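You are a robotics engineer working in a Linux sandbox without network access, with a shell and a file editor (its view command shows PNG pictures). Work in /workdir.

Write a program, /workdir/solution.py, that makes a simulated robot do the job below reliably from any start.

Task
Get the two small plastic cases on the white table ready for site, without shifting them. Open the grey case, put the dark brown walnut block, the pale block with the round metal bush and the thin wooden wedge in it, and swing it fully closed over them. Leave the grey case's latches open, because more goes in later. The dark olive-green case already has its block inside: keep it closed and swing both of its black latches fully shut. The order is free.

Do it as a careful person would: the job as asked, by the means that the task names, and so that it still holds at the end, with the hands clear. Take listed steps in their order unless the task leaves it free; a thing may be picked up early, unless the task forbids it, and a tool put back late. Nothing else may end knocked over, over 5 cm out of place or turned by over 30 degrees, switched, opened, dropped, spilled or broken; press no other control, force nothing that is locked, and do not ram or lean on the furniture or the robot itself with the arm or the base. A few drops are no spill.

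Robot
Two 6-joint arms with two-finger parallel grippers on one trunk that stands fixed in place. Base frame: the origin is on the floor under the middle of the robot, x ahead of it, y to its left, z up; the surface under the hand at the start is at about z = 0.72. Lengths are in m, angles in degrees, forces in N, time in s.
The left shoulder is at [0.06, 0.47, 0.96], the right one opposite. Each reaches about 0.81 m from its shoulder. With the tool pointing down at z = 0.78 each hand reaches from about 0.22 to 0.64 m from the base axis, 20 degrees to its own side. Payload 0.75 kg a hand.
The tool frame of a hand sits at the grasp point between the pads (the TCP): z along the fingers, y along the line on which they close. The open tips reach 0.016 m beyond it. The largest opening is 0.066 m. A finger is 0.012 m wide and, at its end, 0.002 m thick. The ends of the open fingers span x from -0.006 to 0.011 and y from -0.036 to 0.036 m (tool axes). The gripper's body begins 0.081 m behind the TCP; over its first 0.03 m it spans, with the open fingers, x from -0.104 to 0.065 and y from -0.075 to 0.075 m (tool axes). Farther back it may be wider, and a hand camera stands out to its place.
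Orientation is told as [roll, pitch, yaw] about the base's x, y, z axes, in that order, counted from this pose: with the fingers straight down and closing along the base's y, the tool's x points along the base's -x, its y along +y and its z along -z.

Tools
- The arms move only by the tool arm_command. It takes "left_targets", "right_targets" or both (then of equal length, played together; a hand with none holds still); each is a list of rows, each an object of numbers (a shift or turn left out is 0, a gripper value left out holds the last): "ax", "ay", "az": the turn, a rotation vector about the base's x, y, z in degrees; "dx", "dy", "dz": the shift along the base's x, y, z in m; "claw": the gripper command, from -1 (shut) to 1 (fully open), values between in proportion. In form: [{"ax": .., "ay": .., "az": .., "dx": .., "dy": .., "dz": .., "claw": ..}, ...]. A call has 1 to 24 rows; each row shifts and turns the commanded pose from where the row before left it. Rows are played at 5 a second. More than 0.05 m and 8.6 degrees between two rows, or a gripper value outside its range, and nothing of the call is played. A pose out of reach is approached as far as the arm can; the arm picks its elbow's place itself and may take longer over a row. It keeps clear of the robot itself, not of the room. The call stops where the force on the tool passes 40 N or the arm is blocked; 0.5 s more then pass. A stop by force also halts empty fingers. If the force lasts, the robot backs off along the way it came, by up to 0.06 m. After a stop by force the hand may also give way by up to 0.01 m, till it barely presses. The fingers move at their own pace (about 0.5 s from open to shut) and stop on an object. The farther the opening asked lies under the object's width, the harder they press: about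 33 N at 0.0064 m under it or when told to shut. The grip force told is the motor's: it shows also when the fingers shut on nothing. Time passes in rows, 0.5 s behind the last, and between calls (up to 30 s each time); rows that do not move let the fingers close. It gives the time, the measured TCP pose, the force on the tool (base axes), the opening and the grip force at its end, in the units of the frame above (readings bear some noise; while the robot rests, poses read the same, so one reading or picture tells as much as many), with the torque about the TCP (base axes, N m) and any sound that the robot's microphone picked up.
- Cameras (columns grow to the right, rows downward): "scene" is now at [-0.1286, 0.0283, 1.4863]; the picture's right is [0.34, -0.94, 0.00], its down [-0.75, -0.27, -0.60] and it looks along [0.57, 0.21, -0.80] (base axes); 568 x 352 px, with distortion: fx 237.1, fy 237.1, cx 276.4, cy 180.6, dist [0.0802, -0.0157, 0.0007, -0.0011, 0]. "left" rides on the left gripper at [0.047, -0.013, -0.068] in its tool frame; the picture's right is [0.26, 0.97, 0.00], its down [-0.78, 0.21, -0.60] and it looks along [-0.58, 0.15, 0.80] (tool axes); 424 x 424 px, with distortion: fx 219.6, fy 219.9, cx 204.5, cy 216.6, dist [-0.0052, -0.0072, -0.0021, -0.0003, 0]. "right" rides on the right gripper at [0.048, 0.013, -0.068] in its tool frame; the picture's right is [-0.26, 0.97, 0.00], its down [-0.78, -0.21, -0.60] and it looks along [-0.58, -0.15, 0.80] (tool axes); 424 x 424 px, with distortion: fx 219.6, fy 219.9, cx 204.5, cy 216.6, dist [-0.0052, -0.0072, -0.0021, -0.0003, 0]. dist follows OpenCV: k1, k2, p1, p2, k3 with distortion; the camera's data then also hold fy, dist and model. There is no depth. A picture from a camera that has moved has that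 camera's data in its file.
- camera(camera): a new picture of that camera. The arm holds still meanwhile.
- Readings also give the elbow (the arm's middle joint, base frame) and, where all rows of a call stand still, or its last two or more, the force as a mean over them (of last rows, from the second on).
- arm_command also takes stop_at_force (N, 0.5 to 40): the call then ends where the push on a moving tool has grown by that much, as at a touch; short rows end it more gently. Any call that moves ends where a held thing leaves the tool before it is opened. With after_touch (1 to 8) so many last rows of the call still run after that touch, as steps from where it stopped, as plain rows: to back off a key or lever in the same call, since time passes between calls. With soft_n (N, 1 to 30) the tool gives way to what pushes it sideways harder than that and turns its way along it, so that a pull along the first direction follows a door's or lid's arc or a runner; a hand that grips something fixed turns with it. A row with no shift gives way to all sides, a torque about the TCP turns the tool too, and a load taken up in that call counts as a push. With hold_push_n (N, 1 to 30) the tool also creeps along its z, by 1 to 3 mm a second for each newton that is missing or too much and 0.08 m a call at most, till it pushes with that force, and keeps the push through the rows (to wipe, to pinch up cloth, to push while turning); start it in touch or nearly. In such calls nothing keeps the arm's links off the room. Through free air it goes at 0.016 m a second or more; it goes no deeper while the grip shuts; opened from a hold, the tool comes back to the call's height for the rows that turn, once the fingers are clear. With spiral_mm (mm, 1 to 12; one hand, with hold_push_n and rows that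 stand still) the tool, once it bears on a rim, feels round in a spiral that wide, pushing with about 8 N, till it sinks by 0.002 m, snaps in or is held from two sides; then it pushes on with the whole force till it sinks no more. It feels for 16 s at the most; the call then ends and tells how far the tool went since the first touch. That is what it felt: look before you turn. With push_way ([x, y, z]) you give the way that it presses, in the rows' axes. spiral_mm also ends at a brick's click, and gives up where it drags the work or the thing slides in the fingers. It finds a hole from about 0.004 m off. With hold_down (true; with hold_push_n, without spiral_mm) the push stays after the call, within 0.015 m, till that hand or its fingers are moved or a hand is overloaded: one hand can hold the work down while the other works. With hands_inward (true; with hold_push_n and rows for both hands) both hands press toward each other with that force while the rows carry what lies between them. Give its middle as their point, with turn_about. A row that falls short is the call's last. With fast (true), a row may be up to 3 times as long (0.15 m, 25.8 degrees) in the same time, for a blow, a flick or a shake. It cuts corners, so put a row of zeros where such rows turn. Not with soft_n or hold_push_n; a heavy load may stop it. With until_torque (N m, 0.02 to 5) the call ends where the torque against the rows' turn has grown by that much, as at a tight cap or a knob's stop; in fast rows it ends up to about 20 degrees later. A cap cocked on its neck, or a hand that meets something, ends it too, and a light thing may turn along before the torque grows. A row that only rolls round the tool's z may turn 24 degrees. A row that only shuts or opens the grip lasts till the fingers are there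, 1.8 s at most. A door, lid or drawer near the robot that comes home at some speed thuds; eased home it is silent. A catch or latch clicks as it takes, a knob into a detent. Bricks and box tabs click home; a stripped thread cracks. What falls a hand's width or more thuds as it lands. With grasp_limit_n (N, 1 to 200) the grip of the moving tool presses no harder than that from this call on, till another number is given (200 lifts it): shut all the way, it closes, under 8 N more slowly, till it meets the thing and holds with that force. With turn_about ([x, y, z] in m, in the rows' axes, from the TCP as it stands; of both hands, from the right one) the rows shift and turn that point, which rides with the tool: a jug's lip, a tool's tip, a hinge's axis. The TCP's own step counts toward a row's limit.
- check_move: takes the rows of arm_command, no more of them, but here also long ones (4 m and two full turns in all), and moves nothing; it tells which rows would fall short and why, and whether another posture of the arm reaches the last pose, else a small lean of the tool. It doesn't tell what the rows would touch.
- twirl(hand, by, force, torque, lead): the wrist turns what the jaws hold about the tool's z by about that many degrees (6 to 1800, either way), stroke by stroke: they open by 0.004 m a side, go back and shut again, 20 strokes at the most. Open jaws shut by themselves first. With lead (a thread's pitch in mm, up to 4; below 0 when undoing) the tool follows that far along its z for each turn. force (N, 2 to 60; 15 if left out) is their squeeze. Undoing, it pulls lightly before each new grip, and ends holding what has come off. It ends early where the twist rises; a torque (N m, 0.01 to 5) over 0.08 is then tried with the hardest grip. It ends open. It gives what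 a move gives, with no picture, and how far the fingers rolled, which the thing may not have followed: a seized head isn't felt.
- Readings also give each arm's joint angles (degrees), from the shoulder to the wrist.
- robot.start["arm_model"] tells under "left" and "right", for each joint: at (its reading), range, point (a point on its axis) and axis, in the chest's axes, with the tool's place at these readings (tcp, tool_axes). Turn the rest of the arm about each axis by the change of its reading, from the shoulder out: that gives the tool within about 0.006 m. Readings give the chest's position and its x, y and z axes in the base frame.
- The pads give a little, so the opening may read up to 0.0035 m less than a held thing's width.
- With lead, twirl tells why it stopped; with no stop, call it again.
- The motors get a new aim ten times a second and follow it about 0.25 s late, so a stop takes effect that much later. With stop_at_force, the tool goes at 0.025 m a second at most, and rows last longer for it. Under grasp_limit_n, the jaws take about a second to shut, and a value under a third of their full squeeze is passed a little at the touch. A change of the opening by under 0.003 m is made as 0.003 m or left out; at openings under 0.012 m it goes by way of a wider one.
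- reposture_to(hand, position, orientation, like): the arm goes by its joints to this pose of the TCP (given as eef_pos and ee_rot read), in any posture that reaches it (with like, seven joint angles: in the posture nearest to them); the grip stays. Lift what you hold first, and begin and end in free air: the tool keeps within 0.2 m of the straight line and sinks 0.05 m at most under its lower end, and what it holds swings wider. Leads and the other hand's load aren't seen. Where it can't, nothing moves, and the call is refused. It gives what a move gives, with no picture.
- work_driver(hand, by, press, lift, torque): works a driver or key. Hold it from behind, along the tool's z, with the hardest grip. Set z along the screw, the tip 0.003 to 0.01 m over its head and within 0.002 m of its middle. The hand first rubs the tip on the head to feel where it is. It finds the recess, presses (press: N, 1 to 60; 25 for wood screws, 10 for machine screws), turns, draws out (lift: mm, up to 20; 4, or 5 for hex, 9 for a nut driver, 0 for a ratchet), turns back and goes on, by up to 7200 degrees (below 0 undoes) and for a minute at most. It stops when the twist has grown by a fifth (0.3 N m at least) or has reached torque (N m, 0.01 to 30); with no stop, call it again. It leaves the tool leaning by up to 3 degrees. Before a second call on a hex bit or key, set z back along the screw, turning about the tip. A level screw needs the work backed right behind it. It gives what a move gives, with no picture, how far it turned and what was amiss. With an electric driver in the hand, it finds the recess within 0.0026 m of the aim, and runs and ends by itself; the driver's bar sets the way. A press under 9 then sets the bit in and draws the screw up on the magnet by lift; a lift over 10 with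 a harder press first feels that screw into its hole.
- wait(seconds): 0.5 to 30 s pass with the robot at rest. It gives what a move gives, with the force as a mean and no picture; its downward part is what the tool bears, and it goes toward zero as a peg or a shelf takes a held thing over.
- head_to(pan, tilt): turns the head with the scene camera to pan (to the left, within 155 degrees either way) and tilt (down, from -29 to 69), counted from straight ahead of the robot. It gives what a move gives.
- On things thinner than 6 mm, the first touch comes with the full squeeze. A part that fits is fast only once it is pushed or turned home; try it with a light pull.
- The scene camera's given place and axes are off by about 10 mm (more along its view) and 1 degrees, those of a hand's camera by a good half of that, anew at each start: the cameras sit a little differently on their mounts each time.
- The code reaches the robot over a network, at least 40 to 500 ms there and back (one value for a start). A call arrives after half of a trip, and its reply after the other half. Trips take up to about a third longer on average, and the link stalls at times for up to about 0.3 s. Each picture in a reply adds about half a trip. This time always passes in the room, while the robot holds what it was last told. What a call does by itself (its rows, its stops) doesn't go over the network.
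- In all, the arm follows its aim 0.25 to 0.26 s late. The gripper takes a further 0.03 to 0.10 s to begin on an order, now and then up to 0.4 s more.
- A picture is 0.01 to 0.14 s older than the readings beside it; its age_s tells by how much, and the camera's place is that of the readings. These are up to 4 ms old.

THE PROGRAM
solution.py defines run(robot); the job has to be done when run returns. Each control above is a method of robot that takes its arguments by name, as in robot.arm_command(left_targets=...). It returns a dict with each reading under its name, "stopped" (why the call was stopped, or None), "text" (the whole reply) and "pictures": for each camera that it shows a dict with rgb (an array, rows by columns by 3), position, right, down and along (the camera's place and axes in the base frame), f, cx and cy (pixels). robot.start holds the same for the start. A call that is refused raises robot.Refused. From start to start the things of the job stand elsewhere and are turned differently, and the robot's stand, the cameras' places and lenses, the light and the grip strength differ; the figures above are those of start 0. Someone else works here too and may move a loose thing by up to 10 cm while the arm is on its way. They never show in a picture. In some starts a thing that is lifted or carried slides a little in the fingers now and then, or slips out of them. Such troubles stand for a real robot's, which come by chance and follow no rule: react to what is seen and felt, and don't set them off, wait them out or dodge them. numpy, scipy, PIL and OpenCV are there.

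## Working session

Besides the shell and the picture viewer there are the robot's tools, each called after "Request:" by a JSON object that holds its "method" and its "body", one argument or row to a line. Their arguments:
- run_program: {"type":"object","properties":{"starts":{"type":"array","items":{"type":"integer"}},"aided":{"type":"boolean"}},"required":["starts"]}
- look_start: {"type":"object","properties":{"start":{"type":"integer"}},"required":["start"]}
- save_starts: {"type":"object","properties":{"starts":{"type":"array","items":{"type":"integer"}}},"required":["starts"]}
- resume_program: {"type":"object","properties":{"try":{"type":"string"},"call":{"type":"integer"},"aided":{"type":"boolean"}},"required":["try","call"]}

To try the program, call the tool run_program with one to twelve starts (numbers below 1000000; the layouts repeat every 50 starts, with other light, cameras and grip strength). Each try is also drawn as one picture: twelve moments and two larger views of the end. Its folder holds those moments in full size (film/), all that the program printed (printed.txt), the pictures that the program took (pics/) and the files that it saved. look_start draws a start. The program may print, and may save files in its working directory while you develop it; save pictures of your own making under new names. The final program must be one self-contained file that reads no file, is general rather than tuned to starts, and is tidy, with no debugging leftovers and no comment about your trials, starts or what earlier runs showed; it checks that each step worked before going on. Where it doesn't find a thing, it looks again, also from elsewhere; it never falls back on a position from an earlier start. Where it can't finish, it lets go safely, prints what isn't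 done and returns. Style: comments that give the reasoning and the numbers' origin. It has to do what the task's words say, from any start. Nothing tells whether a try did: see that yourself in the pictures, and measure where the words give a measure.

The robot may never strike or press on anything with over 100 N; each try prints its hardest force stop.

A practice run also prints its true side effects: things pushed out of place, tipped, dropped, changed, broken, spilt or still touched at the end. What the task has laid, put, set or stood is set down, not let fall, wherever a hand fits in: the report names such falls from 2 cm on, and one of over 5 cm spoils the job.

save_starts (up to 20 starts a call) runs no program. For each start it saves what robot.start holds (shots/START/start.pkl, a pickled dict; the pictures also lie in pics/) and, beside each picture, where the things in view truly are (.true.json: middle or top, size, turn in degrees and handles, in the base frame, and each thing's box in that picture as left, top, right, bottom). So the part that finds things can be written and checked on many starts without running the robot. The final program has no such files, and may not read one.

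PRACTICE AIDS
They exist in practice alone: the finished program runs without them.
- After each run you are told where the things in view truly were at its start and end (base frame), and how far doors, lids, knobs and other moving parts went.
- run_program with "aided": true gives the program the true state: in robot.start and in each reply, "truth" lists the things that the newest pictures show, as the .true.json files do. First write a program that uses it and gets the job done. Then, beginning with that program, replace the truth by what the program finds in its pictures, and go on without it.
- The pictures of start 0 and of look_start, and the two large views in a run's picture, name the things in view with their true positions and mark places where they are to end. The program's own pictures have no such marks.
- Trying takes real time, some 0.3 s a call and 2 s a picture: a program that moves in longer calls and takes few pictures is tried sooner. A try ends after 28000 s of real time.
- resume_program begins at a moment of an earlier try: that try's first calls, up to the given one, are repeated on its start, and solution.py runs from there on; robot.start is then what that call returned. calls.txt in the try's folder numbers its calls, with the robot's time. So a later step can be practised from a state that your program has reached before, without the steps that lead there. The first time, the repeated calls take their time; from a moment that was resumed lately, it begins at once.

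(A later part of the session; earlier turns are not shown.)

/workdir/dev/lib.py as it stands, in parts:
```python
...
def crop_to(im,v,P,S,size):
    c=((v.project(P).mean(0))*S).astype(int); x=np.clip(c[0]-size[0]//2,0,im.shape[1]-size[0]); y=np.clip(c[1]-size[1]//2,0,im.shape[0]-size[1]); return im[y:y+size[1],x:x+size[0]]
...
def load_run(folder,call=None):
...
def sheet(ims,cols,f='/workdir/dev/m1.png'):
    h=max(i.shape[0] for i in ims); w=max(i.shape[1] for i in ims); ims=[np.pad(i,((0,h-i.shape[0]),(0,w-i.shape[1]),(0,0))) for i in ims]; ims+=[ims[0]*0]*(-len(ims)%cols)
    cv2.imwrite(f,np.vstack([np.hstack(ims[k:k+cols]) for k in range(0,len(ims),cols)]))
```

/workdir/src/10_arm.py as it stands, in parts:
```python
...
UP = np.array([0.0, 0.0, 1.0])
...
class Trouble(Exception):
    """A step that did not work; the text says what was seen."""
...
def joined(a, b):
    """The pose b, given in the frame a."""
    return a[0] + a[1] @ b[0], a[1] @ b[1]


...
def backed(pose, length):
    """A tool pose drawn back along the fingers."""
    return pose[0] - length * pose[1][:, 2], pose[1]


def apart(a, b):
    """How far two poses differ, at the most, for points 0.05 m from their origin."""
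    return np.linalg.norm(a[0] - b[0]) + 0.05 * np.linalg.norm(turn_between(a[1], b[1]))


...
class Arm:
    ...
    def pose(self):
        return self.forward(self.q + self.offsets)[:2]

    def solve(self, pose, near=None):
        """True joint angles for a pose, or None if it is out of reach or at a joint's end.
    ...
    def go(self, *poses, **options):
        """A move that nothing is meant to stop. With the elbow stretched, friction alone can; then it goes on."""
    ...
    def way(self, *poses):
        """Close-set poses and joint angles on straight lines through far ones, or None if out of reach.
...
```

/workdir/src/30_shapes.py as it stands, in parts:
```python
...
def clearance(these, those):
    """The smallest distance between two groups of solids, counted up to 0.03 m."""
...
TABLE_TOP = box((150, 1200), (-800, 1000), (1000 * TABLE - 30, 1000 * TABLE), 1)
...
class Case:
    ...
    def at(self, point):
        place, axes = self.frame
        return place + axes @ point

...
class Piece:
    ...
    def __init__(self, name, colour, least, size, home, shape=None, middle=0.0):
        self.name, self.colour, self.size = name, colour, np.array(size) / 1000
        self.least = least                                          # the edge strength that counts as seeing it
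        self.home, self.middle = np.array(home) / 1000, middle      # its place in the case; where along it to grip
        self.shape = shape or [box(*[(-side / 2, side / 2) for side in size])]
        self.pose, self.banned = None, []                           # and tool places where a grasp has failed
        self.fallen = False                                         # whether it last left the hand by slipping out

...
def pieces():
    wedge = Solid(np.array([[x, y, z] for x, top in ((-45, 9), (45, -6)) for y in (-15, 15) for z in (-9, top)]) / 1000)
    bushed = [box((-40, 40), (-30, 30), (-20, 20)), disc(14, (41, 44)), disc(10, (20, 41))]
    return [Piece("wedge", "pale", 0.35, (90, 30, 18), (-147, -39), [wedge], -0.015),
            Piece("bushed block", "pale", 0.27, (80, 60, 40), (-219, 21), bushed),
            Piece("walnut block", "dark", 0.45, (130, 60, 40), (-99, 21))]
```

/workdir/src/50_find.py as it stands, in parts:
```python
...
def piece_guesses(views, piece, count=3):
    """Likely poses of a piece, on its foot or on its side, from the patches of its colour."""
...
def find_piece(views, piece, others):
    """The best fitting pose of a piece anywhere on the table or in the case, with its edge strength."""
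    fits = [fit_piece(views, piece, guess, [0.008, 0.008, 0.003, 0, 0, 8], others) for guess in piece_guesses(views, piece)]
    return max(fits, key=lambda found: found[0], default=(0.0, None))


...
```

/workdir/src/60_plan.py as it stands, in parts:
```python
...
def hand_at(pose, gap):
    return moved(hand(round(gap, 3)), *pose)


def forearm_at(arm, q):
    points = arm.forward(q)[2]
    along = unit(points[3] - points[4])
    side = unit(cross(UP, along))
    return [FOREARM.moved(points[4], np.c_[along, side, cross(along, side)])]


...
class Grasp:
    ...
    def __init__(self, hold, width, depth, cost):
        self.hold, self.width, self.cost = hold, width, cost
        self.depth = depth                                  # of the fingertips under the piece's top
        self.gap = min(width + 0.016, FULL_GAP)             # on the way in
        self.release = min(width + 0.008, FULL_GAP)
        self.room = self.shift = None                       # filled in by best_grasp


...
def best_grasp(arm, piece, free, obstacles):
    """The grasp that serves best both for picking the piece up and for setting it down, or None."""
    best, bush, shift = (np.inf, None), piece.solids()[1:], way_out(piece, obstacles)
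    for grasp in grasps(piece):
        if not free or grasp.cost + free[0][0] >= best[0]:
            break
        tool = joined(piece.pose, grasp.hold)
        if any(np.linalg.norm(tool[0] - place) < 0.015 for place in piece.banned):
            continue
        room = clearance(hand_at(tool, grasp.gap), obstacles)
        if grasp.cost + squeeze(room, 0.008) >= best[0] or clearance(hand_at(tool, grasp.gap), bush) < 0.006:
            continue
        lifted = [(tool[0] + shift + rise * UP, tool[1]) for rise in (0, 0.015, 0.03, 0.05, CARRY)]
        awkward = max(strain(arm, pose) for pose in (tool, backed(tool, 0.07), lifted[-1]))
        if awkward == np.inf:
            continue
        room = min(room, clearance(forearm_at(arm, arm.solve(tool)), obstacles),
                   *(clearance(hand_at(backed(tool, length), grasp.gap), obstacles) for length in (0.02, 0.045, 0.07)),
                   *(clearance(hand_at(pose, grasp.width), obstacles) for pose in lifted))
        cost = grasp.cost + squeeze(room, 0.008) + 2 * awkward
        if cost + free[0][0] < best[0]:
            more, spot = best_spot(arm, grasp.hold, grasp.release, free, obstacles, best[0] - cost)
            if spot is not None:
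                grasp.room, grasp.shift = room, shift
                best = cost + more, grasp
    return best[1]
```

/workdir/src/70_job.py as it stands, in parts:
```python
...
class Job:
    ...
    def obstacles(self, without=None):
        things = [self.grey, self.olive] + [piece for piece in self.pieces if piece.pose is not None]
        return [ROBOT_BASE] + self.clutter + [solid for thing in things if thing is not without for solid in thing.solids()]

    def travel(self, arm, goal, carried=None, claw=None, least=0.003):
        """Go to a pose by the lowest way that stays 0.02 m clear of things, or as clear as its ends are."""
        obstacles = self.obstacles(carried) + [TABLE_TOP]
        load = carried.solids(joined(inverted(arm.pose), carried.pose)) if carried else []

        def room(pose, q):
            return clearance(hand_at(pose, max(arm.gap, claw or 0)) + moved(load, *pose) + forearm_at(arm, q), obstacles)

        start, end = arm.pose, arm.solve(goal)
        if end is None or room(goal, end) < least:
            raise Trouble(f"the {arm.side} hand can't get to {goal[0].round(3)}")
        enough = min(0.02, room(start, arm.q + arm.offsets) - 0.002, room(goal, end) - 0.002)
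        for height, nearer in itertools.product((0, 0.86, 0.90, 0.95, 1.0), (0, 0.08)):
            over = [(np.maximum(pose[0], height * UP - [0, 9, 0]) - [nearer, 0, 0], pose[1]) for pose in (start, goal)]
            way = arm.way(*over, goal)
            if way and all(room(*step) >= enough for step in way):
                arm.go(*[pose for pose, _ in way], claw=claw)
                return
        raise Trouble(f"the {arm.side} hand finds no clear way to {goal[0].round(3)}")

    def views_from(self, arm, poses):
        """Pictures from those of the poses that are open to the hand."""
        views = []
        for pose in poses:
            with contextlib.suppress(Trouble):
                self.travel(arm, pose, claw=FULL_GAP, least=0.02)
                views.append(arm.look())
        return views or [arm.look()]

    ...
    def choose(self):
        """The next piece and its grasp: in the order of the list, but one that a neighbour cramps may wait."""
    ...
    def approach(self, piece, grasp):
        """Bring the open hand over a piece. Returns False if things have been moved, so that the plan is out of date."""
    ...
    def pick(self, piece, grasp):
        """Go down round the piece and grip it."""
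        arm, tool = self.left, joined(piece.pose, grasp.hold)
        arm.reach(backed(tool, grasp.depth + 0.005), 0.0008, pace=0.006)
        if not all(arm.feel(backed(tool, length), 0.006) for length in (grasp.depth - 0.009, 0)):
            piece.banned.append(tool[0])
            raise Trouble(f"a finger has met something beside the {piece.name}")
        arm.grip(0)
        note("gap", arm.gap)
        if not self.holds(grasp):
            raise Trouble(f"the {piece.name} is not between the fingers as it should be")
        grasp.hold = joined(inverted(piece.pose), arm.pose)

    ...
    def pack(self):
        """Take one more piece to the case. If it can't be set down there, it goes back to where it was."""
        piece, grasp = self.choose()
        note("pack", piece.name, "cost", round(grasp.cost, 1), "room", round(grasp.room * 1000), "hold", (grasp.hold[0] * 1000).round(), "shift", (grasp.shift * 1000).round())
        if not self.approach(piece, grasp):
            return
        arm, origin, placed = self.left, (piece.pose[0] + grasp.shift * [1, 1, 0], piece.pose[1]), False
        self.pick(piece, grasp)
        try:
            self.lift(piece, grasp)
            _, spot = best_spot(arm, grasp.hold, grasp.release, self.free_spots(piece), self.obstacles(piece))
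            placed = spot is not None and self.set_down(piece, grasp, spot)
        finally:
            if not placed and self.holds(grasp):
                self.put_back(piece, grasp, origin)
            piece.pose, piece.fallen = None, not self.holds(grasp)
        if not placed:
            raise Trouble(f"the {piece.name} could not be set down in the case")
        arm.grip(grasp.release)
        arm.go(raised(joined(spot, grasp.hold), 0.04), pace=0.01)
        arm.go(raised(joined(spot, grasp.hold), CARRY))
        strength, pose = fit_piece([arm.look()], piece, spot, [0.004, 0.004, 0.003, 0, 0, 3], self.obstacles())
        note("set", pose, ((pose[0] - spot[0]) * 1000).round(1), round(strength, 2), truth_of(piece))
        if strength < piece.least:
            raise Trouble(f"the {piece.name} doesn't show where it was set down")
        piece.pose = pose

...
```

Request:
{"method": "run_program", "body": {
  "starts": [21,24,25,26],
  "aided": true
}}

```text
start 21: the program ran to its end; ended at 487 s after 258 calls; force stops 0; side effects: jig case lid was changed; rough block was dropped, not set down; rough walnut block was let fall 9 cm into its place; picture: runs/032_start21/film.png
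truly, at the start (base frame, m): rough walnut block middle [0.481, 0.382, 0.74], turned -12.0 degrees; bushed block middle [0.351, 0.229, 0.741], turned 87.0 degrees; left latch middle [0.424, -0.02, 0.804], turned to 70.0 degrees (shut 0.0, open 70.0); right latch middle [0.424, -0.161, 0.804], turned to 70.0 degrees (shut 0.0, open 70.0); oak wedge middle [0.35, 0.09, 0.729], turned 90.0 degrees; hinge jig case lid middle [0.598, -0.09, 0.854], turned to -0.0 degrees (shut 0.0, open 105.0); brass bush middle [0.35, 0.229, 0.765], slid to 0.0 (shut 0.0, open 0.016); right latch middle [0.414, 0.133, 0.765], turned to 70.0 degrees (shut 0.0, open 70.0); left latch middle [0.414, 0.274, 0.765], turned to 70.0 degrees (shut 0.0, open 70.0); hinge jig case middle [0.579, -0.09, 0.776], turned -90.0 degrees; pull jig case lid middle [0.587, 0.205, 0.815], turned to -0.0 degrees (shut 0.0, open 105.0); shop rag middle [0.518, 0.151, 0.721], its own corners [[0.664, 0.04, 0.721], [0.622, 0.295, 0.721], [0.382, 0.26, 0.721], [0.423, 0.004, 0.721]], 100% lying open; pull jig case middle [0.569, 0.205, 0.757], turned -90.0 degrees; nut driver middle [0.385, 0.579, 0.853], turned 90.0 degrees
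truly, at the end (base frame, m): rough walnut block middle [0.486, 0.377, 0.74], turned -15.0 degrees; pull jig case inside top [0.587, 0.205, 0.726], turned -89.0 degrees; bushed block middle [0.497, 0.228, 0.767], turned -170.0 degrees; left latch middle [0.424, -0.02, 0.804], turned to 70.0 degrees (shut 0.0, open 70.0); right latch middle [0.424, -0.161, 0.804], turned to 70.0 degrees (shut 0.0, open 70.0); oak wedge middle [0.58, 0.173, 0.735], turned 1.0 degrees; nut driver middle [0.385, 0.579, 0.853], turned 90.0 degrees; left latch middle [0.41, 0.271, 0.765], turned to 69.8 degrees (shut 0.0, open 70.0); right latch middle [0.413, 0.131, 0.766], turned to 69.7 degrees (shut 0.0, open 70.0); pull jig case middle [0.567, 0.205, 0.757], turned -89.0 degrees; hinge jig case lid middle [0.598, -0.09, 0.854], turned to -0.0 degrees (shut 0.0, open 105.0); shop rag middle [0.518, 0.151, 0.721], its own corners [[0.664, 0.04, 0.721], [0.622, 0.295, 0.721], [0.384, 0.26, 0.721], [0.423, 0.004, 0.721]], 100% lying open; tool tote middle [0.449, 0.711, 0.888], turned 90.0 degrees
truly, parts that move: left latch turns from 0 (shut) to 70 (open) degrees: 70 at the start, 70 to 70 on the way, 70 at the end; right latch turns from 0 (shut) to 70 (open) degrees: 70 at the start, 70 to 70 on the way, 70 at the end; hinge jig case lid turns from 0 (shut) to 105 (open) degrees: -0 at the start, -0 to -0 on the way, -0 at the end; brass bush slides from 0 (shut) to 16 (open) mm: 0 at the start, 0 to 0 on the way, 0 at the end; right latch turns from 0 (shut) to 70 (open) degrees: 70 at the start, 70 to 70 on the way, 70 at the end; left latch turns from 0 (shut) to 70 (open) degrees: 70 at the start, 70 to 70 on the way, 70 at the end; pull jig case lid turns from 0 (shut) to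 105 (open) degrees: -0 at the start, -0 to 83.4 on the way, 83.4 at the end; right latch turns from 0 (shut) to 70 (open) degrees: 70 at the start, 70 to 70 on the way, 70 at the end
A step failed: the left arm was stopped: the held thing left the tool.
A step failed: the left arm was stopped: the held thing left the tool.
A step failed: the left arm was stopped: the held thing left the tool.
A step failed: the left hand finds no clear way to [0.46  0.384 0.817].
A step failed: the left hand finds no clear way to [0.46  0.384 0.807].
A step failed: the left hand finds no clear way to [0.46  0.384 0.817].
A step failed: the left hand finds no clear way to [0.46  0.384 0.817].
['the bushed block is not in the grey case', 'the walnut block is not in the grey case', 'the grey case is not closed', 'a latch of the olive case is not shut', 'a latch of the olive case is not shut']
cpu 79

start 24: the program ran to its end; ended at 517 s after 281 calls; force stops 0; side effects: bushed block on the floor; jig case lid was changed; picture: runs/032_start24/film.png
truly, at the start (base frame, m): rough walnut block middle [0.352, 0.399, 0.74], turned 123.0 degrees; bushed block middle [0.305, 0.25, 0.741], turned 90.0 degrees; left latch middle [0.374, -0.02, 0.804], turned to 70.0 degrees (shut 0.0, open 70.0); right latch middle [0.374, -0.16, 0.804], turned to 70.0 degrees (shut 0.0, open 70.0); oak wedge middle [0.3, 0.09, 0.729], turned 90.0 degrees; right latch middle [0.364, 0.133, 0.765], turned to 70.0 degrees (shut 0.0, open 70.0); brass bush middle [0.304, 0.25, 0.765], slid to 0.0 (shut 0.0, open 0.016); left latch middle [0.363, 0.274, 0.765], turned to 70.0 degrees (shut 0.0, open 70.0); pull jig case lid middle [0.537, 0.205, 0.815], turned to -0.0 degrees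 (shut 0.0, open 105.0); shop rag middle [0.468, 0.151, 0.721], its own corners [[0.613, 0.04, 0.721], [0.572, 0.295, 0.721], [0.332, 0.26, 0.721], [0.373, 0.005, 0.721]], 100% lying open; pull jig case middle [0.519, 0.205, 0.757], turned -90.0 degrees; hinge jig case lid middle [0.548, -0.09, 0.854], turned to -0.0 degrees (shut 0.0, open 105.0); hinge jig case middle [0.529, -0.09, 0.776], turned -90.0 degrees; nut driver middle [0.335, 0.579, 0.853], turned 90.0 degrees
truly, at the end (base frame, m): rough walnut block middle [0.578, 0.234, 0.756], turned 2.0 degrees; pull jig case inside top [0.538, 0.206, 0.727], turned -89.0 degrees; bushed block middle [0.217, 0.288, 0.04], turned 156.0 degrees; left latch middle [0.374, -0.02, 0.804], turned to 70.0 degrees (shut 0.0, open 70.0); right latch middle [0.374, -0.16, 0.804], turned to 70.0 degrees (shut 0.0, open 70.0); oak wedge middle [0.538, 0.175, 0.736], turned 2.0 degrees; nut driver middle [0.335, 0.579, 0.853], turned 90.0 degrees; left latch middle [0.362, 0.274, 0.767], turned to 70.0 degrees (shut 0.0, open 70.0); right latch middle [0.364, 0.133, 0.767], turned to 70.0 degrees (shut 0.0, open 70.0); pull jig case middle [0.518, 0.205, 0.758], turned -89.0 degrees; hinge jig case lid middle [0.548, -0.09, 0.854], turned to -0.0 degrees (shut 0.0, open 105.0); shop rag middle [0.468, 0.151, 0.721], its own corners [[0.614, 0.04, 0.721], [0.572, 0.295, 0.721], [0.332, 0.26, 0.721], [0.373, 0.005, 0.721]], 100% lying open; screwdriver middle [0.356, 0.713, 0.74], turned 90.0 degrees; tool tote middle [0.398, 0.712, 0.888], turned 90.0 degrees; pull jig case lid middle [0.687, 0.208, 0.94], turned to 83.4 degrees (shut 0.0, open 105.0); hinge jig case middle [0.529, -0.09, 0.776], turned -90.0 degrees
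truly, parts that move: left latch turns from 0 (shut) to 70 (open) degrees: 70 at the start, 70 to 70 on the way, 70 at the end; right latch turns from 0 (shut) to 70 (open) degrees: 70 at the start, 70 to 70 on the way, 70 at the end; right latch turns from 0 (shut) to 70 (open) degrees: 70 at the start, 70 to 70 on the way, 70 at the end; brass bush slides from 0 (shut) to 16 (open) mm: 0 at the start, 0 to 0 on the way, -0 at the end; left latch turns from 0 (shut) to 70 (open) degrees: 70 at the start, 70 to 70 on the way, 70 at the end; pull jig case lid turns from 0 (shut) to 105 (open) degrees: -0 at the start, -0 to 83.6 on the way, 83.4 at the end; hinge jig case lid turns from 0 (shut) to 105 (open) degrees: -0 at the start, -0 to -0 on the way, -0 at the end; right latch turns from 0 (shut) to 70 (open) degrees: 70 at the start, 70 to 70 on the way, 70 at the end
A step failed: the left arm was stopped: the held thing left the tool.
A step failed: the left arm was stopped: the held thing left the tool.
A step failed: the left arm was stopped: the held thing left the tool.
A step failed: the bushed block is nowhere to be seen.
A step failed: the bushed block is nowhere to be seen.
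A step failed: the bushed block is nowhere to be seen.
A step failed: the bushed block is nowhere to be seen.
['the bushed block is not in the grey case', 'the grey case is not closed', 'a latch of the olive case is not shut', 'a latch of the olive case is not shut']
cpu 71

start 25: the program ran to its end; ended at 460 s after 254 calls; force stops 0; side effects: jig case lid was changed; picture: runs/032_start25/film.png
truly, at the start (base frame, m): rough walnut block middle [0.403, 0.405, 0.74], turned -134.0 degrees; bushed block middle [0.3, 0.225, 0.74], turned 91.0 degrees; left latch middle [0.374, -0.02, 0.804], turned to 70.0 degrees (shut 0.0, open 70.0); right latch middle [0.374, -0.161, 0.804], turned to 70.0 degrees (shut 0.0, open 70.0); oak wedge middle [0.3, 0.09, 0.729], turned 90.0 degrees; hinge jig case lid middle [0.548, -0.09, 0.854], turned to -0.0 degrees (shut 0.0, open 105.0); hinge jig case middle [0.529, -0.09, 0.776], turned -90.0 degrees; right latch middle [0.364, 0.133, 0.765], turned to 70.0 degrees (shut 0.0, open 70.0); left latch middle [0.363, 0.274, 0.765], turned to 70.0 degrees (shut 0.0, open 70.0); brass bush middle [0.3, 0.225, 0.765], slid to 0.0 (shut 0.0, open 0.016); pull jig case lid middle [0.537, 0.205, 0.815], turned to -0.0 degrees (shut 0.0, open 105.0); shop rag middle [0.468, 0.151, 0.721], its own corners [[0.614, 0.04, 0.721], [0.572, 0.295, 0.721], [0.332, 0.26, 0.721], [0.373, 0.004, 0.721]], 100% lying open; pull jig case middle [0.519, 0.205, 0.757], turned -90.0 degrees; nut driver middle [0.335, 0.579, 0.853], turned 90.0 degrees
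truly, at the end (base frame, m): rough walnut block middle [0.587, 0.226, 0.746], turned -179.0 degrees; pull jig case inside top [0.54, 0.205, 0.726], turned -90.0 degrees; bushed block middle [0.47, 0.234, 0.747], turned -179.0 degrees; left latch middle [0.374, -0.02, 0.804], turned to 70.0 degrees (shut 0.0, open 70.0); right latch middle [0.374, -0.161, 0.804], turned to 70.0 degrees (shut 0.0, open 70.0); oak wedge middle [0.538, 0.174, 0.735], turned 1.0 degrees; nut driver middle [0.335, 0.579, 0.853], turned 90.0 degrees; left latch middle [0.364, 0.275, 0.766], turned to 70.0 degrees (shut 0.0, open 70.0); brass bush middle [0.47, 0.234, 0.771], slid to 0.0 (shut 0.0, open 0.016); right latch middle [0.365, 0.134, 0.766], turned to 70.0 degrees (shut 0.0, open 70.0); hinge jig case lid middle [0.548, -0.09, 0.854], turned to -0.0 degrees (shut 0.0, open 105.0); pull jig case middle [0.519, 0.205, 0.757], turned -90.0 degrees; shop rag middle [0.468, 0.151, 0.721], its own corners [[0.614, 0.04, 0.721], [0.572, 0.295, 0.721], [0.332, 0.26, 0.721], [0.373, 0.004, 0.721]], 100% lying open; pull jig case lid middle [0.684, 0.205, 0.94], turned to 82.0 degrees (shut 0.0, open 105.0); tool tote middle [0.399, 0.711, 0.888], turned 90.0 degrees; hinge jig case middle [0.529, -0.09, 0.776], turned -90.0 degrees
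truly, parts that move: left latch turns from 0 (shut) to 70 (open) degrees: 70 at the start, 70 to 70 on the way, 70 at the end; right latch turns from 0 (shut) to 70 (open) degrees: 70 at the start, 70 to 70 on the way, 70 at the end; hinge jig case lid turns from 0 (shut) to 105 (open) degrees: -0 at the start, -0 to -0 on the way, -0 at the end; right latch turns from 0 (shut) to 70 (open) degrees: 70 at the start, 70 to 70 on the way, 70 at the end; left latch turns from 0 (shut) to 70 (open) degrees: 70 at the start, 70 to 70 on the way, 70 at the end; brass bush slides from 0 (shut) to 16 (open) mm: 0 at the start, 0 to 0 on the way, 0 at the end; pull jig case lid turns from 0 (shut) to 105 (open) degrees: -0 at the start, -0 to 82.2 on the way, 82 at the end; right latch turns from 0 (shut) to 70 (open) degrees: 70 at the start, 70 to 70 on the way, 70 at the end
A step failed: the left arm was stopped: the held thing left the tool.
A step failed: the left arm was stopped: the held thing left the tool.
A step failed: the left arm was stopped: the held thing left the tool.
['the grey case is not closed', 'a latch of the olive case is not shut', 'a latch of the olive case is not shut']
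cpu 59

start 26: the program ran to its end; ended at 544 s after 292 calls; force stops 0; side effects: jig case lid was changed; rough block was dropped, not set down; rough walnut block was let fall 6 cm into its place; picture: runs/032_start26/film.png
truly, at the start (base frame, m): rough walnut block middle [0.417, 0.459, 0.74], turned -111.0 degrees; bushed block middle [0.303, 0.375, 0.74], turned -171.0 degrees; left latch middle [0.374, 0.03, 0.804], turned to 70.0 degrees (shut 0.0, open 70.0); right latch middle [0.374, -0.11, 0.804], turned to 70.0 degrees (shut 0.0, open 70.0); oak wedge middle [0.3, 0.14, 0.729], turned 90.0 degrees; hinge jig case lid middle [0.548, -0.04, 0.854], turned to -0.0 degrees (shut 0.0, open 105.0); hinge jig case middle [0.529, -0.04, 0.776], turned -90.0 degrees; right latch middle [0.364, 0.183, 0.765], turned to 70.0 degrees (shut 0.0, open 70.0); left latch middle [0.363, 0.324, 0.765], turned to 70.0 degrees (shut 0.0, open 70.0); brass bush middle [0.303, 0.375, 0.765], slid to 0.0 (shut 0.0, open 0.016); pull jig case lid middle [0.537, 0.255, 0.815], turned to -0.0 degrees (shut 0.0, open 105.0); shop rag middle [0.468, 0.201, 0.721], its own corners [[0.613, 0.09, 0.721], [0.572, 0.345, 0.721], [0.332, 0.31, 0.721], [0.373, 0.055, 0.721]], 100% lying open; pull jig case middle [0.519, 0.255, 0.757], turned -90.0 degrees; nut driver middle [0.335, 0.629, 0.853], turned 90.0 degrees; nut driver middle [0.44, 0.629, 0.853], turned 90.0 degrees
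truly, at the end (base frame, m): rough walnut block middle [0.563, 0.302, 0.767], turned 172.0 degrees; pull jig case inside top [0.54, 0.255, 0.726], turned -89.0 degrees; bushed block middle [0.463, 0.274, 0.747], turned -179.0 degrees; left latch middle [0.374, 0.03, 0.804], turned to 70.0 degrees (shut 0.0, open 70.0); right latch middle [0.374, -0.11, 0.804], turned to 70.0 degrees (shut 0.0, open 70.0); oak wedge middle [0.538, 0.222, 0.735], turned 1.0 degrees; left latch middle [0.364, 0.324, 0.765], turned to 70.0 degrees (shut 0.0, open 70.0); nut driver middle [0.335, 0.629, 0.853], turned 90.0 degrees; brass bush middle [0.463, 0.274, 0.771], slid to 0.0 (shut 0.0, open 0.016); right latch middle [0.365, 0.183, 0.766], turned to 70.0 degrees (shut 0.0, open 70.0); pull jig case middle [0.519, 0.255, 0.757], turned -89.0 degrees; shop rag middle [0.468, 0.201, 0.721], its own corners [[0.613, 0.09, 0.721], [0.572, 0.345, 0.721], [0.332, 0.31, 0.721], [0.373, 0.055, 0.721]], 100% lying open; pull jig case lid middle [0.679, 0.257, 0.941], turned to 80.1 degrees (shut 0.0, open 105.0); hinge jig case lid middle [0.548, -0.04, 0.854], turned to -0.0 degrees (shut 0.0, open 105.0)
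truly, parts that move: left latch turns from 0 (shut) to 70 (open) degrees: 70 at the start, 70 to 70 on the way, 70 at the end; right latch turns from 0 (shut) to 70 (open) degrees: 70 at the start, 70 to 70 on the way, 70 at the end; hinge jig case lid turns from 0 (shut) to 105 (open) degrees: -0 at the start, -0 to -0 on the way, -0 at the end; right latch turns from 0 (shut) to 70 (open) degrees: 70 at the start, 70 to 70 on the way, 70 at the end; left latch turns from 0 (shut) to 70 (open) degrees: 70 at the start, 70 to 70 on the way, 70 at the end; brass bush slides from 0 (shut) to 16 (open) mm: 0 at the start, 0 to 0 on the way, 0 at the end; pull jig case lid turns from 0 (shut) to 105 (open) degrees: -0 at the start, -0 to 81.4 on the way, 80.1 at the end; right latch turns from 0 (shut) to 70 (open) degrees: 70 at the start, 70 to 70 on the way, 70 at the end
A step failed: the left arm was stopped: the held thing left the tool.
A step failed: the left arm was stopped: the held thing left the tool.
A step failed: the left arm was stopped: the held thing left the tool.
A step failed: the left arm was stopped: the held thing left the tool.
A step failed: the walnut block is nowhere to be seen.
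A step failed: the walnut block is nowhere to be seen.
A step failed: the walnut block is nowhere to be seen.
['the walnut block is not in the grey case', 'the grey case is not closed', 'a latch of the olive case is not shut', 'a latch of the olive case is not shut']
cpu 79
```

```bash
cd /workdir; python3 dev/digest.py 032
```

```text
== 032_start21
   cal 0.94 0.64 0.62 w0.70 e2 b0.47 e4 w0.56 e4 rf 3/0.57 lid 82.1/0.54 
   c58 wedge c0 r18 s0 n0.50 e5 n0.48 e4 
   DROP wedge 0.01 [0.35 0.067 0.788] TRUE oak wedge [353 87 729] 90.0 0 
   !! c76 TROUBLE the left arm was stopped: the held thing left the tool lid 83.5/0.68 0.49 w0.68 e2 b0.47 e4 w0.55 e4 
   c96 wedge c0 r15 s0 n0.51 e4 n0.50 e5 h0.40 e4 h0.60 e4 s0.62 e5 
   c126 bushed c0 r11 s8 n0.39 e4 n0.34 e3 h0.29 e6 SLID[4.8, 0.2, -4.0, -5.6] 
   DROP bushed block 1.75 [0.46 0.224 0.832] TRUE bushelock [497 228 767] -170.0 90 | brassbush 0.0 
   !! c142 TROUBLE the left arm was stopped: the held thing left the tool lid 82.3/0.74 0.51 w0.71 e2 b0.16 e403 
   c162 walnut c2 r5 s0 n0.67 e3 n0.64 e3 h0.63 e2 
   !! c178 HEARD thud 
   DROP walnut block 1.07 [0.485 0.375 0.859] TRUE roughlock [486 377 740] -15.0 0 
   !! c180 TROUBLE the left arm was stopped: the held thing left the tool lid 83.2/0.72 0.47 w0.70 e3 b0.20 e389 
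   c199 walnut c1 r11 s0 
   !! c199 TROUBLE the left hand finds no clear way to [0.46  0.384 0.817] lid 84.4/0.71 0.50 w0.69 e3 b0.23 e373 
   c218 walnut c0 r9 s0 
   !! c218 TROUBLE the left hand finds no clear way to [0.46  0.384 0.807] lid 85.5/0.73 0.50 w0.71 e3 b0.21 e385 
   c237 walnut c1 r11 s0 
   !! c237 TROUBLE the left hand finds no clear way to [0.46  0.384 0.817] lid 85.1/0.71 0.47 w0.69 e3 b0.20 e390 
   c256 walnut c1 r11 s0 
   !! c256 TROUBLE the left hand finds no clear way to [0.46  0.384 0.817]
== 032_start24
   cal 0.95 0.67 0.64 w0.74 e5 b0.42 e5 w0.54 e5 rf 4/0.57 lid 81.8/0.54 
   c56 wedge c0 r17 s0 n0.49 e6 n0.46 e6 
   DROP wedge 0.6 [0.298 0.077 0.812] TRUE oak wedge [302 93 729] 91.0 0 
   !! c70 TROUBLE the left arm was stopped: the held thing left the tool lid 84.2/0.68 0.50 w0.74 e4 b0.42 e5 w0.54 e4 
   c90 wedge c0 r14 s0 n0.48 e6 n0.47 e5 h0.45 e3 h0.48 e5 s0.62 e6 
   c118 bushed c4 r10 s8 n0.38 e6 n0.39 e6 h0.42 e5 
   !! c134 HEARD thud 
   DROP bushed block 1.18 [0.323 0.254 0.874] TRUE bushelock [217 288 40] 156.0 144 
   !! c136 TROUBLE the left arm was stopped: the held thing left the tool lid 82.5/0.71 0.52 w0.74 e5 b0.19 e885 
   c156 walnut c1 r30 s0 n0.69 e5 n0.67 e5 h0.60 e5 
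   DROP walnut block 1.63 [0.492 0.286 0.853] TRUE roughlock [528 221 756] 6.0 90 
   !! c174 TROUBLE the left arm was stopped: the held thing left the tool lid 85.5/0.69 0.51 w0.58 e4 b0.20 e891 
   c194 walnut c2 r8 s0 n0.52 e5 n0.56 e5 h0.44 e6 h0.44 e6 s0.54 e5 
   !! c221 TROUBLE the bushed block is nowhere to be seen lid 85.8/0.69 0.52 b0.22 e889 
   !! c241 TROUBLE the bushed block is nowhere to be seen lid 85.8/0.70 0.52 b0.19 e880 
   !! c260 TROUBLE the bushed block is nowhere to be seen lid 86.0/0.68 0.52 b0.20 e895 
   !! c279 TROUBLE the bushed block is nowhere to be seen
== 032_start25
   cal 0.91 0.66 0.64 w0.71 e5 b0.45 e3 w0.53 e3 rf 2/0.55 lid 82.5/0.50 
   c59 wedge c0 r16 s0 n0.48 e3 n0.45 e3 
   DROP wedge 0.5 [0.3 0.07 0.811] TRUE oak wedge [297 89 729] 86.0 0 
   !! c79 TROUBLE the left arm was stopped: the held thing left the tool lid 83.3/0.68 0.48 w0.70 e5 b0.44 e3 w0.52 e3 
   c99 wedge c0 r11 s0 n0.45 e2 n0.51 e2 h0.55 e2 h0.59 e5 s0.59 e4 
   c125 bushed c0 r10 s0 n0.38 e3 n0.36 e2 h0.36 e2 
   DROP bushed block 1.35 [0.354 0.218 0.841] TRUE bushelock [284 103 740] -91.0 0 | brassbush 0.0 
   !! c145 TROUBLE the left arm was stopped: the held thing left the tool lid 83.1/0.70 0.50 w0.71 e5 b0.46 e3 
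   c165 bushed c0 r9 s0 n0.41 e2 n0.41 e2 h0.34 e2 h0.37 e4 s0.56 e4 
   c192 walnut c0 r10 s0 n0.70 e4 n0.71 e4 
   DROP walnut block 0.31 [0.41 0.402 0.805] TRUE roughlock [400 410 740] -133.0 0 
   !! c205 TROUBLE the left arm was stopped: the held thing left the tool lid 83.0/0.69 0.49 w0.69 e5 
   c225 walnut c1 r18 s0 n0.68 e4 n0.71 e4 h0.57 e4 h0.58 e5 s0.53 e5
== 032_start26
   cal 0.93 0.66 0.63 w0.70 e14 b0.42 e12 w0.54 e10 rf 6/0.55 lid 81.8/0.54 
   c55 wedge c0 r11 s0 n0.46 e9 n0.50 e9 h0.51 e9 
   !! c68 HEARD thud 
   DROP wedge 1.08 [0.321 0.124 0.836] TRUE oak wedge [314 145 729] 87.0 0 
   !! c70 TROUBLE the left arm was stopped: the held thing left the tool lid 83.7/0.70 0.51 w0.71 e14 b0.45 e13 w0.56 e11 
   c89 wedge c0 r10 s0 n0.46 e9 n0.51 e10 h0.55 e9 h0.59 e11 s0.63 e11 
   c118 bushed c0 r12 s0 n0.40 e12 n0.41 e11 
   DROP bushed block 0.96 [0.308 0.373 0.84 ] TRUE bushelock [305 375 740] -171.0 0 | brassbush 0.0 
   !! c134 TROUBLE the left arm was stopped: the held thing left the tool lid 81.2/0.73 0.50 w0.69 e14 b0.44 e12 
   c153 bushed c0 r11 s0 n0.41 e11 n0.42 e11 
   DROP bushed block 0.68 [0.309 0.374 0.827] TRUE bushelock [307 376 740] -171.0 0 | brassbush 0.0 
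   !! c169 TROUBLE the left arm was stopped: the held thing left the tool lid 80.6/0.73 0.49 w0.69 e14 b0.44 e13 
   c188 bushed c0 r9 s0 n0.40 e12 n0.41 e11 h0.35 e11 h0.33 e10 s0.40 e11 
   c214 walnut c1 r29 s0 n0.69 e13 n0.70 e12 h0.60 e12 
   DROP walnut block 1.68 [0.543 0.324 0.853] TRUE roughlock [563 302 767] 172.0 20 
   !! c232 TROUBLE the left arm was stopped: the held thing left the tool lid 80.2/0.74 0.51 w0.21 e26 
   !! c252 TROUBLE the walnut block is nowhere to be seen lid 79.7/0.75 0.51 w0.20 e24 
   !! c271 TROUBLE the walnut block is nowhere to be seen lid 81.0/0.72 0.51 w0.20 e27 
   !! c290 TROUBLE the walnut block is nowhere to be seen
```

```bash
cd /workdir && sed -n 2,6p runs/032_start26/notes.txt | cut -c1-150; grep "mark" runs/032_start21/notes.txt | cut -c1-20 | tr '\n' ' '; cat > dev/t39.py <<'EOF'
exec(open('/workdir/dev/lib.py').read())
job,V=load_run('032_start21',199); arm=job.left; arm.q=V[199].q; arm.gap=0.066
p,G=job.choose(); goal=backed(joined(p.pose,G.hold),0.07); print(goal[0],np.degrees(arm.solve(goal)).round(),np.degrees(arm.q).round())
obs=job.obstacles()+[TABLE_TOP]
def room(pose,q): return [(round(clearance(hand_at(pose,0.066)+forearm_at(arm,q),[o]),3),k) for k,o in enumerate(obs)]
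print(min(room(arm.pose,arm.q+arm.offsets)),min(room(goal,arm.solve(goal))),[c.bounds.round(2).tolist() for c in job.clutter])
for h,n in itertools.product((0,0.86,0.9,0.95,1.0),(0,0.08)):
    over=[(np.maximum(pose[0],h*UP-[0,9,0])-[n,0,0],pose[1]) for pose in (arm.pose,goal)]; way=arm.way(*over,goal)
    print(h,n,way and min((min(room(*s)),i,len(way)) for i,s in enumerate(way)))
EOF
python3 dev/t39.py
```

```text
[43 c35] grey case [ 0.693   0.2505  0.7951 -0.1336] 0.66
[43 c35] olive case [ 0.6997 -0.0475  0.835  -0.8084] 0.63
[43 c35] walnut block [430.7 456.1 740.1] yaw 68.4 tilt 0.0 0.7 TRUE roughlock [417 459 740] -111.0 0
[43 c35] bushed block [315.2 374.3 738.6] yaw 8.3 tilt 0.0 0.42 TRUE bushelock [303 375 740] -171.0 0 | brassbush 0.0
[43 c35] wedge [309.5 138.5 727.2] yaw 89.1 tilt 0.0 0.54 TRUE oak wedge [300 140 729] 90.0 0
[41 c35] mark pull   [100 c58] mark pull  [132 c77] mark pull  [168 c96] mark hinge [224 c126] mark pull [255 c143] mark pull [293 c162] mark pull [328 c181] mark pull [358 c199] mark hing [367 c200] mark hing [398 c218] mark hing [407 c219] mark hing [438 c237] mark pull [446 c238] mark pull [476 c256] mark hing [0.459613   0.38359309 0.81707613] [ 11.  17. 122.   4.  21. 172.] [ 22. -16. 113.   6.  91.  20.]
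(0.03, 0) (0.03, 0) [[[0.34, 0.53, 0.72], [0.64, 0.85, 1.06]]]
0 0 ((np.float64(0.01), 1), 22, 35)
0 0.08 None
0.86 0 ((np.float64(0.011), 1), 22, 36)
0.86 0.08 None
0.9 0 ((np.float64(0.011), 1), 23, 39)
0.9 0.08 None
0.95 0 ((np.float64(0.012), 1), 23, 41)
0.95 0.08 None
1.0 0 None
1.0 0.08 None
```

```bash
cd /workdir && cat > dev/ed.py <<'EOF'
def edit(p, *pairs):
    p='/workdir/'+p; s=open(p).read()
    for a,b in pairs:
        assert s.count(a)==1,(s.count(a),a); s=s.replace(a,b)
    open(p,'w').write(s)
def between(p,a,b,new):
    p='/workdir/'+p; s=open(p).read(); assert s.count(a)==1,(s.count(a),a); i=s.index(a); j=s.index(b,i+1) if b else len(s); open(p,'w').write(s[:i]+new+s[j:])
EOF
python3 - <<'EOF'
exec(open('/workdir/dev/ed.py').read())
between('src/70_job.py','        for height, nearer in itertools.product','    def views_from','''        best = (min(enough, 0.008), None)
        for height, aside in itertools.product((0, 0.86, 0.90, 0.95, 1.0), ([0, 0, 0], [-0.08, 0, 0], [0, -0.08, 0])):
            way = arm.way(*[(np.r_[place[:2], max(place[2], height)] + aside, axes) for place, axes in (start, goal)], goal)
            narrowest = min(room(*step) for step in way) if way else -np.inf
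            if narrowest >= best[0]:
                best = narrowest, way
            if narrowest >= enough:
                break
        if best[1] is None:
            raise Trouble(f"the {arm.side} hand finds no clear way to {goal[0].round(3)}")
        arm.go(*[pose for pose, _ in best[1]], claw=claw)

''')
edit('src/70_job.py',('''"""Go to a pose by the lowest way that stays 0.02 m clear of things, or as clear as its ends are."""''',
'''"""Go to a pose by the lowest way that stays 0.02 m clear of things (or as its ends are), else by the clearest."""'''),
('''            piece.banned.append(tool[0])
''',''),
('''        if not self.approach(piece, grasp):
            return
        arm, origin''','''        try:
            if self.approach(piece, grasp):
                self.transfer(piece, grasp)
        except Trouble:
            piece.failed.append(grasp.tool)
            raise

    def transfer(self, piece, grasp):
        """Move a piece into the case. If it can't be set down there, it goes back to where it was."""
        arm, origin'''),
('''"""Take one more piece to the case. If it can't be set down there, it goes back to where it was."""''','''"""Try to get one more piece into the case. A way to grasp it that has failed is avoided from then on."""'''))
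edit('src/30_shapes.py',('''        self.pose, self.banned = None, []                           # and tool places where a grasp has failed''','''        self.pose, self.failed = None, []                           # and tool poses at which a grasp has failed'''))
edit('src/60_plan.py',('''        if any(np.linalg.norm(tool[0] - place) < 0.015 for place in piece.banned):
            continue
''','''        grasp.cost += 3 * sum(apart(tool, failed) < 0.015 for failed in piece.failed)
'''),
("grasp.room, grasp.shift = room, shift","grasp.tool, grasp.room, grasp.shift = tool, room, shift"),
("self.room = self.shift = None                       # filled","self.tool = self.room = self.shift = None           # filled"))
EOF
python3 dev/t39.py | head -1; cat > dev/t40.py <<'EOF'
exec(open('/workdir/dev/lib.py').read())
ims=[]
for f,c0,c1,k in (('032_start21',143,162,1),('032_start26',233,252,2),('032_start24',175,194,2)):
    job,V=load_run(f,c1); vs=[v for n,v in V.items() if not isinstance(n,str) and c0<n<=c1]; p=job.pieces[k]
    t=time.time(); find_piece(vs,p,job.obstacles(p)); print(len(vs),time.time()-t,len(piece_guesses(vs,p)))
    for v in (vs[0],vs[1],vs[2],vs[6]): ims.append(crop_to(cv2.resize(v.rgb[...,::-1],None,fx=2,fy=2),v,job.grey.at(np.array([[-0.17,0,-0.03]])),2,(400,330)))
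sheet(ims,4)
EOF
python3 dev/t40.py
```

```text
[0.459613   0.38359309 0.81707613] [ 11.  17. 122.   4.  21. 172.] [ 22. -16. 113.   6.  91.  20.]
9 1.7480993270874023 9Traceback (most recent call last):
  File "/workdir/dev/t40.py", line 6, in <module>
    for v in (vs[0],vs[1],vs[2],vs[6]): ims.append(crop_to(cv2.resize(v.rgb[...,::-1],None,fx=2,fy=2),v,job.grey.at(np.array([[-0.17,0,-0.03]])),2,(400,330)))
                                                                                                        ~~~~~~~~~~~^^^^^^^^^^^^^^^^^^^^^^^^^^^^^
  File "/workdir/src/30_shapes.py", line 128, in at
    return place + axes @ point
                   ~~~~~^~~~~~~
ValueError: matmul: Input operand 1 has a mismatch in its core dimension 0, with gufunc signature (n?,k),(k,m?)->(n?,m?) (size 1 is different from 3)
```

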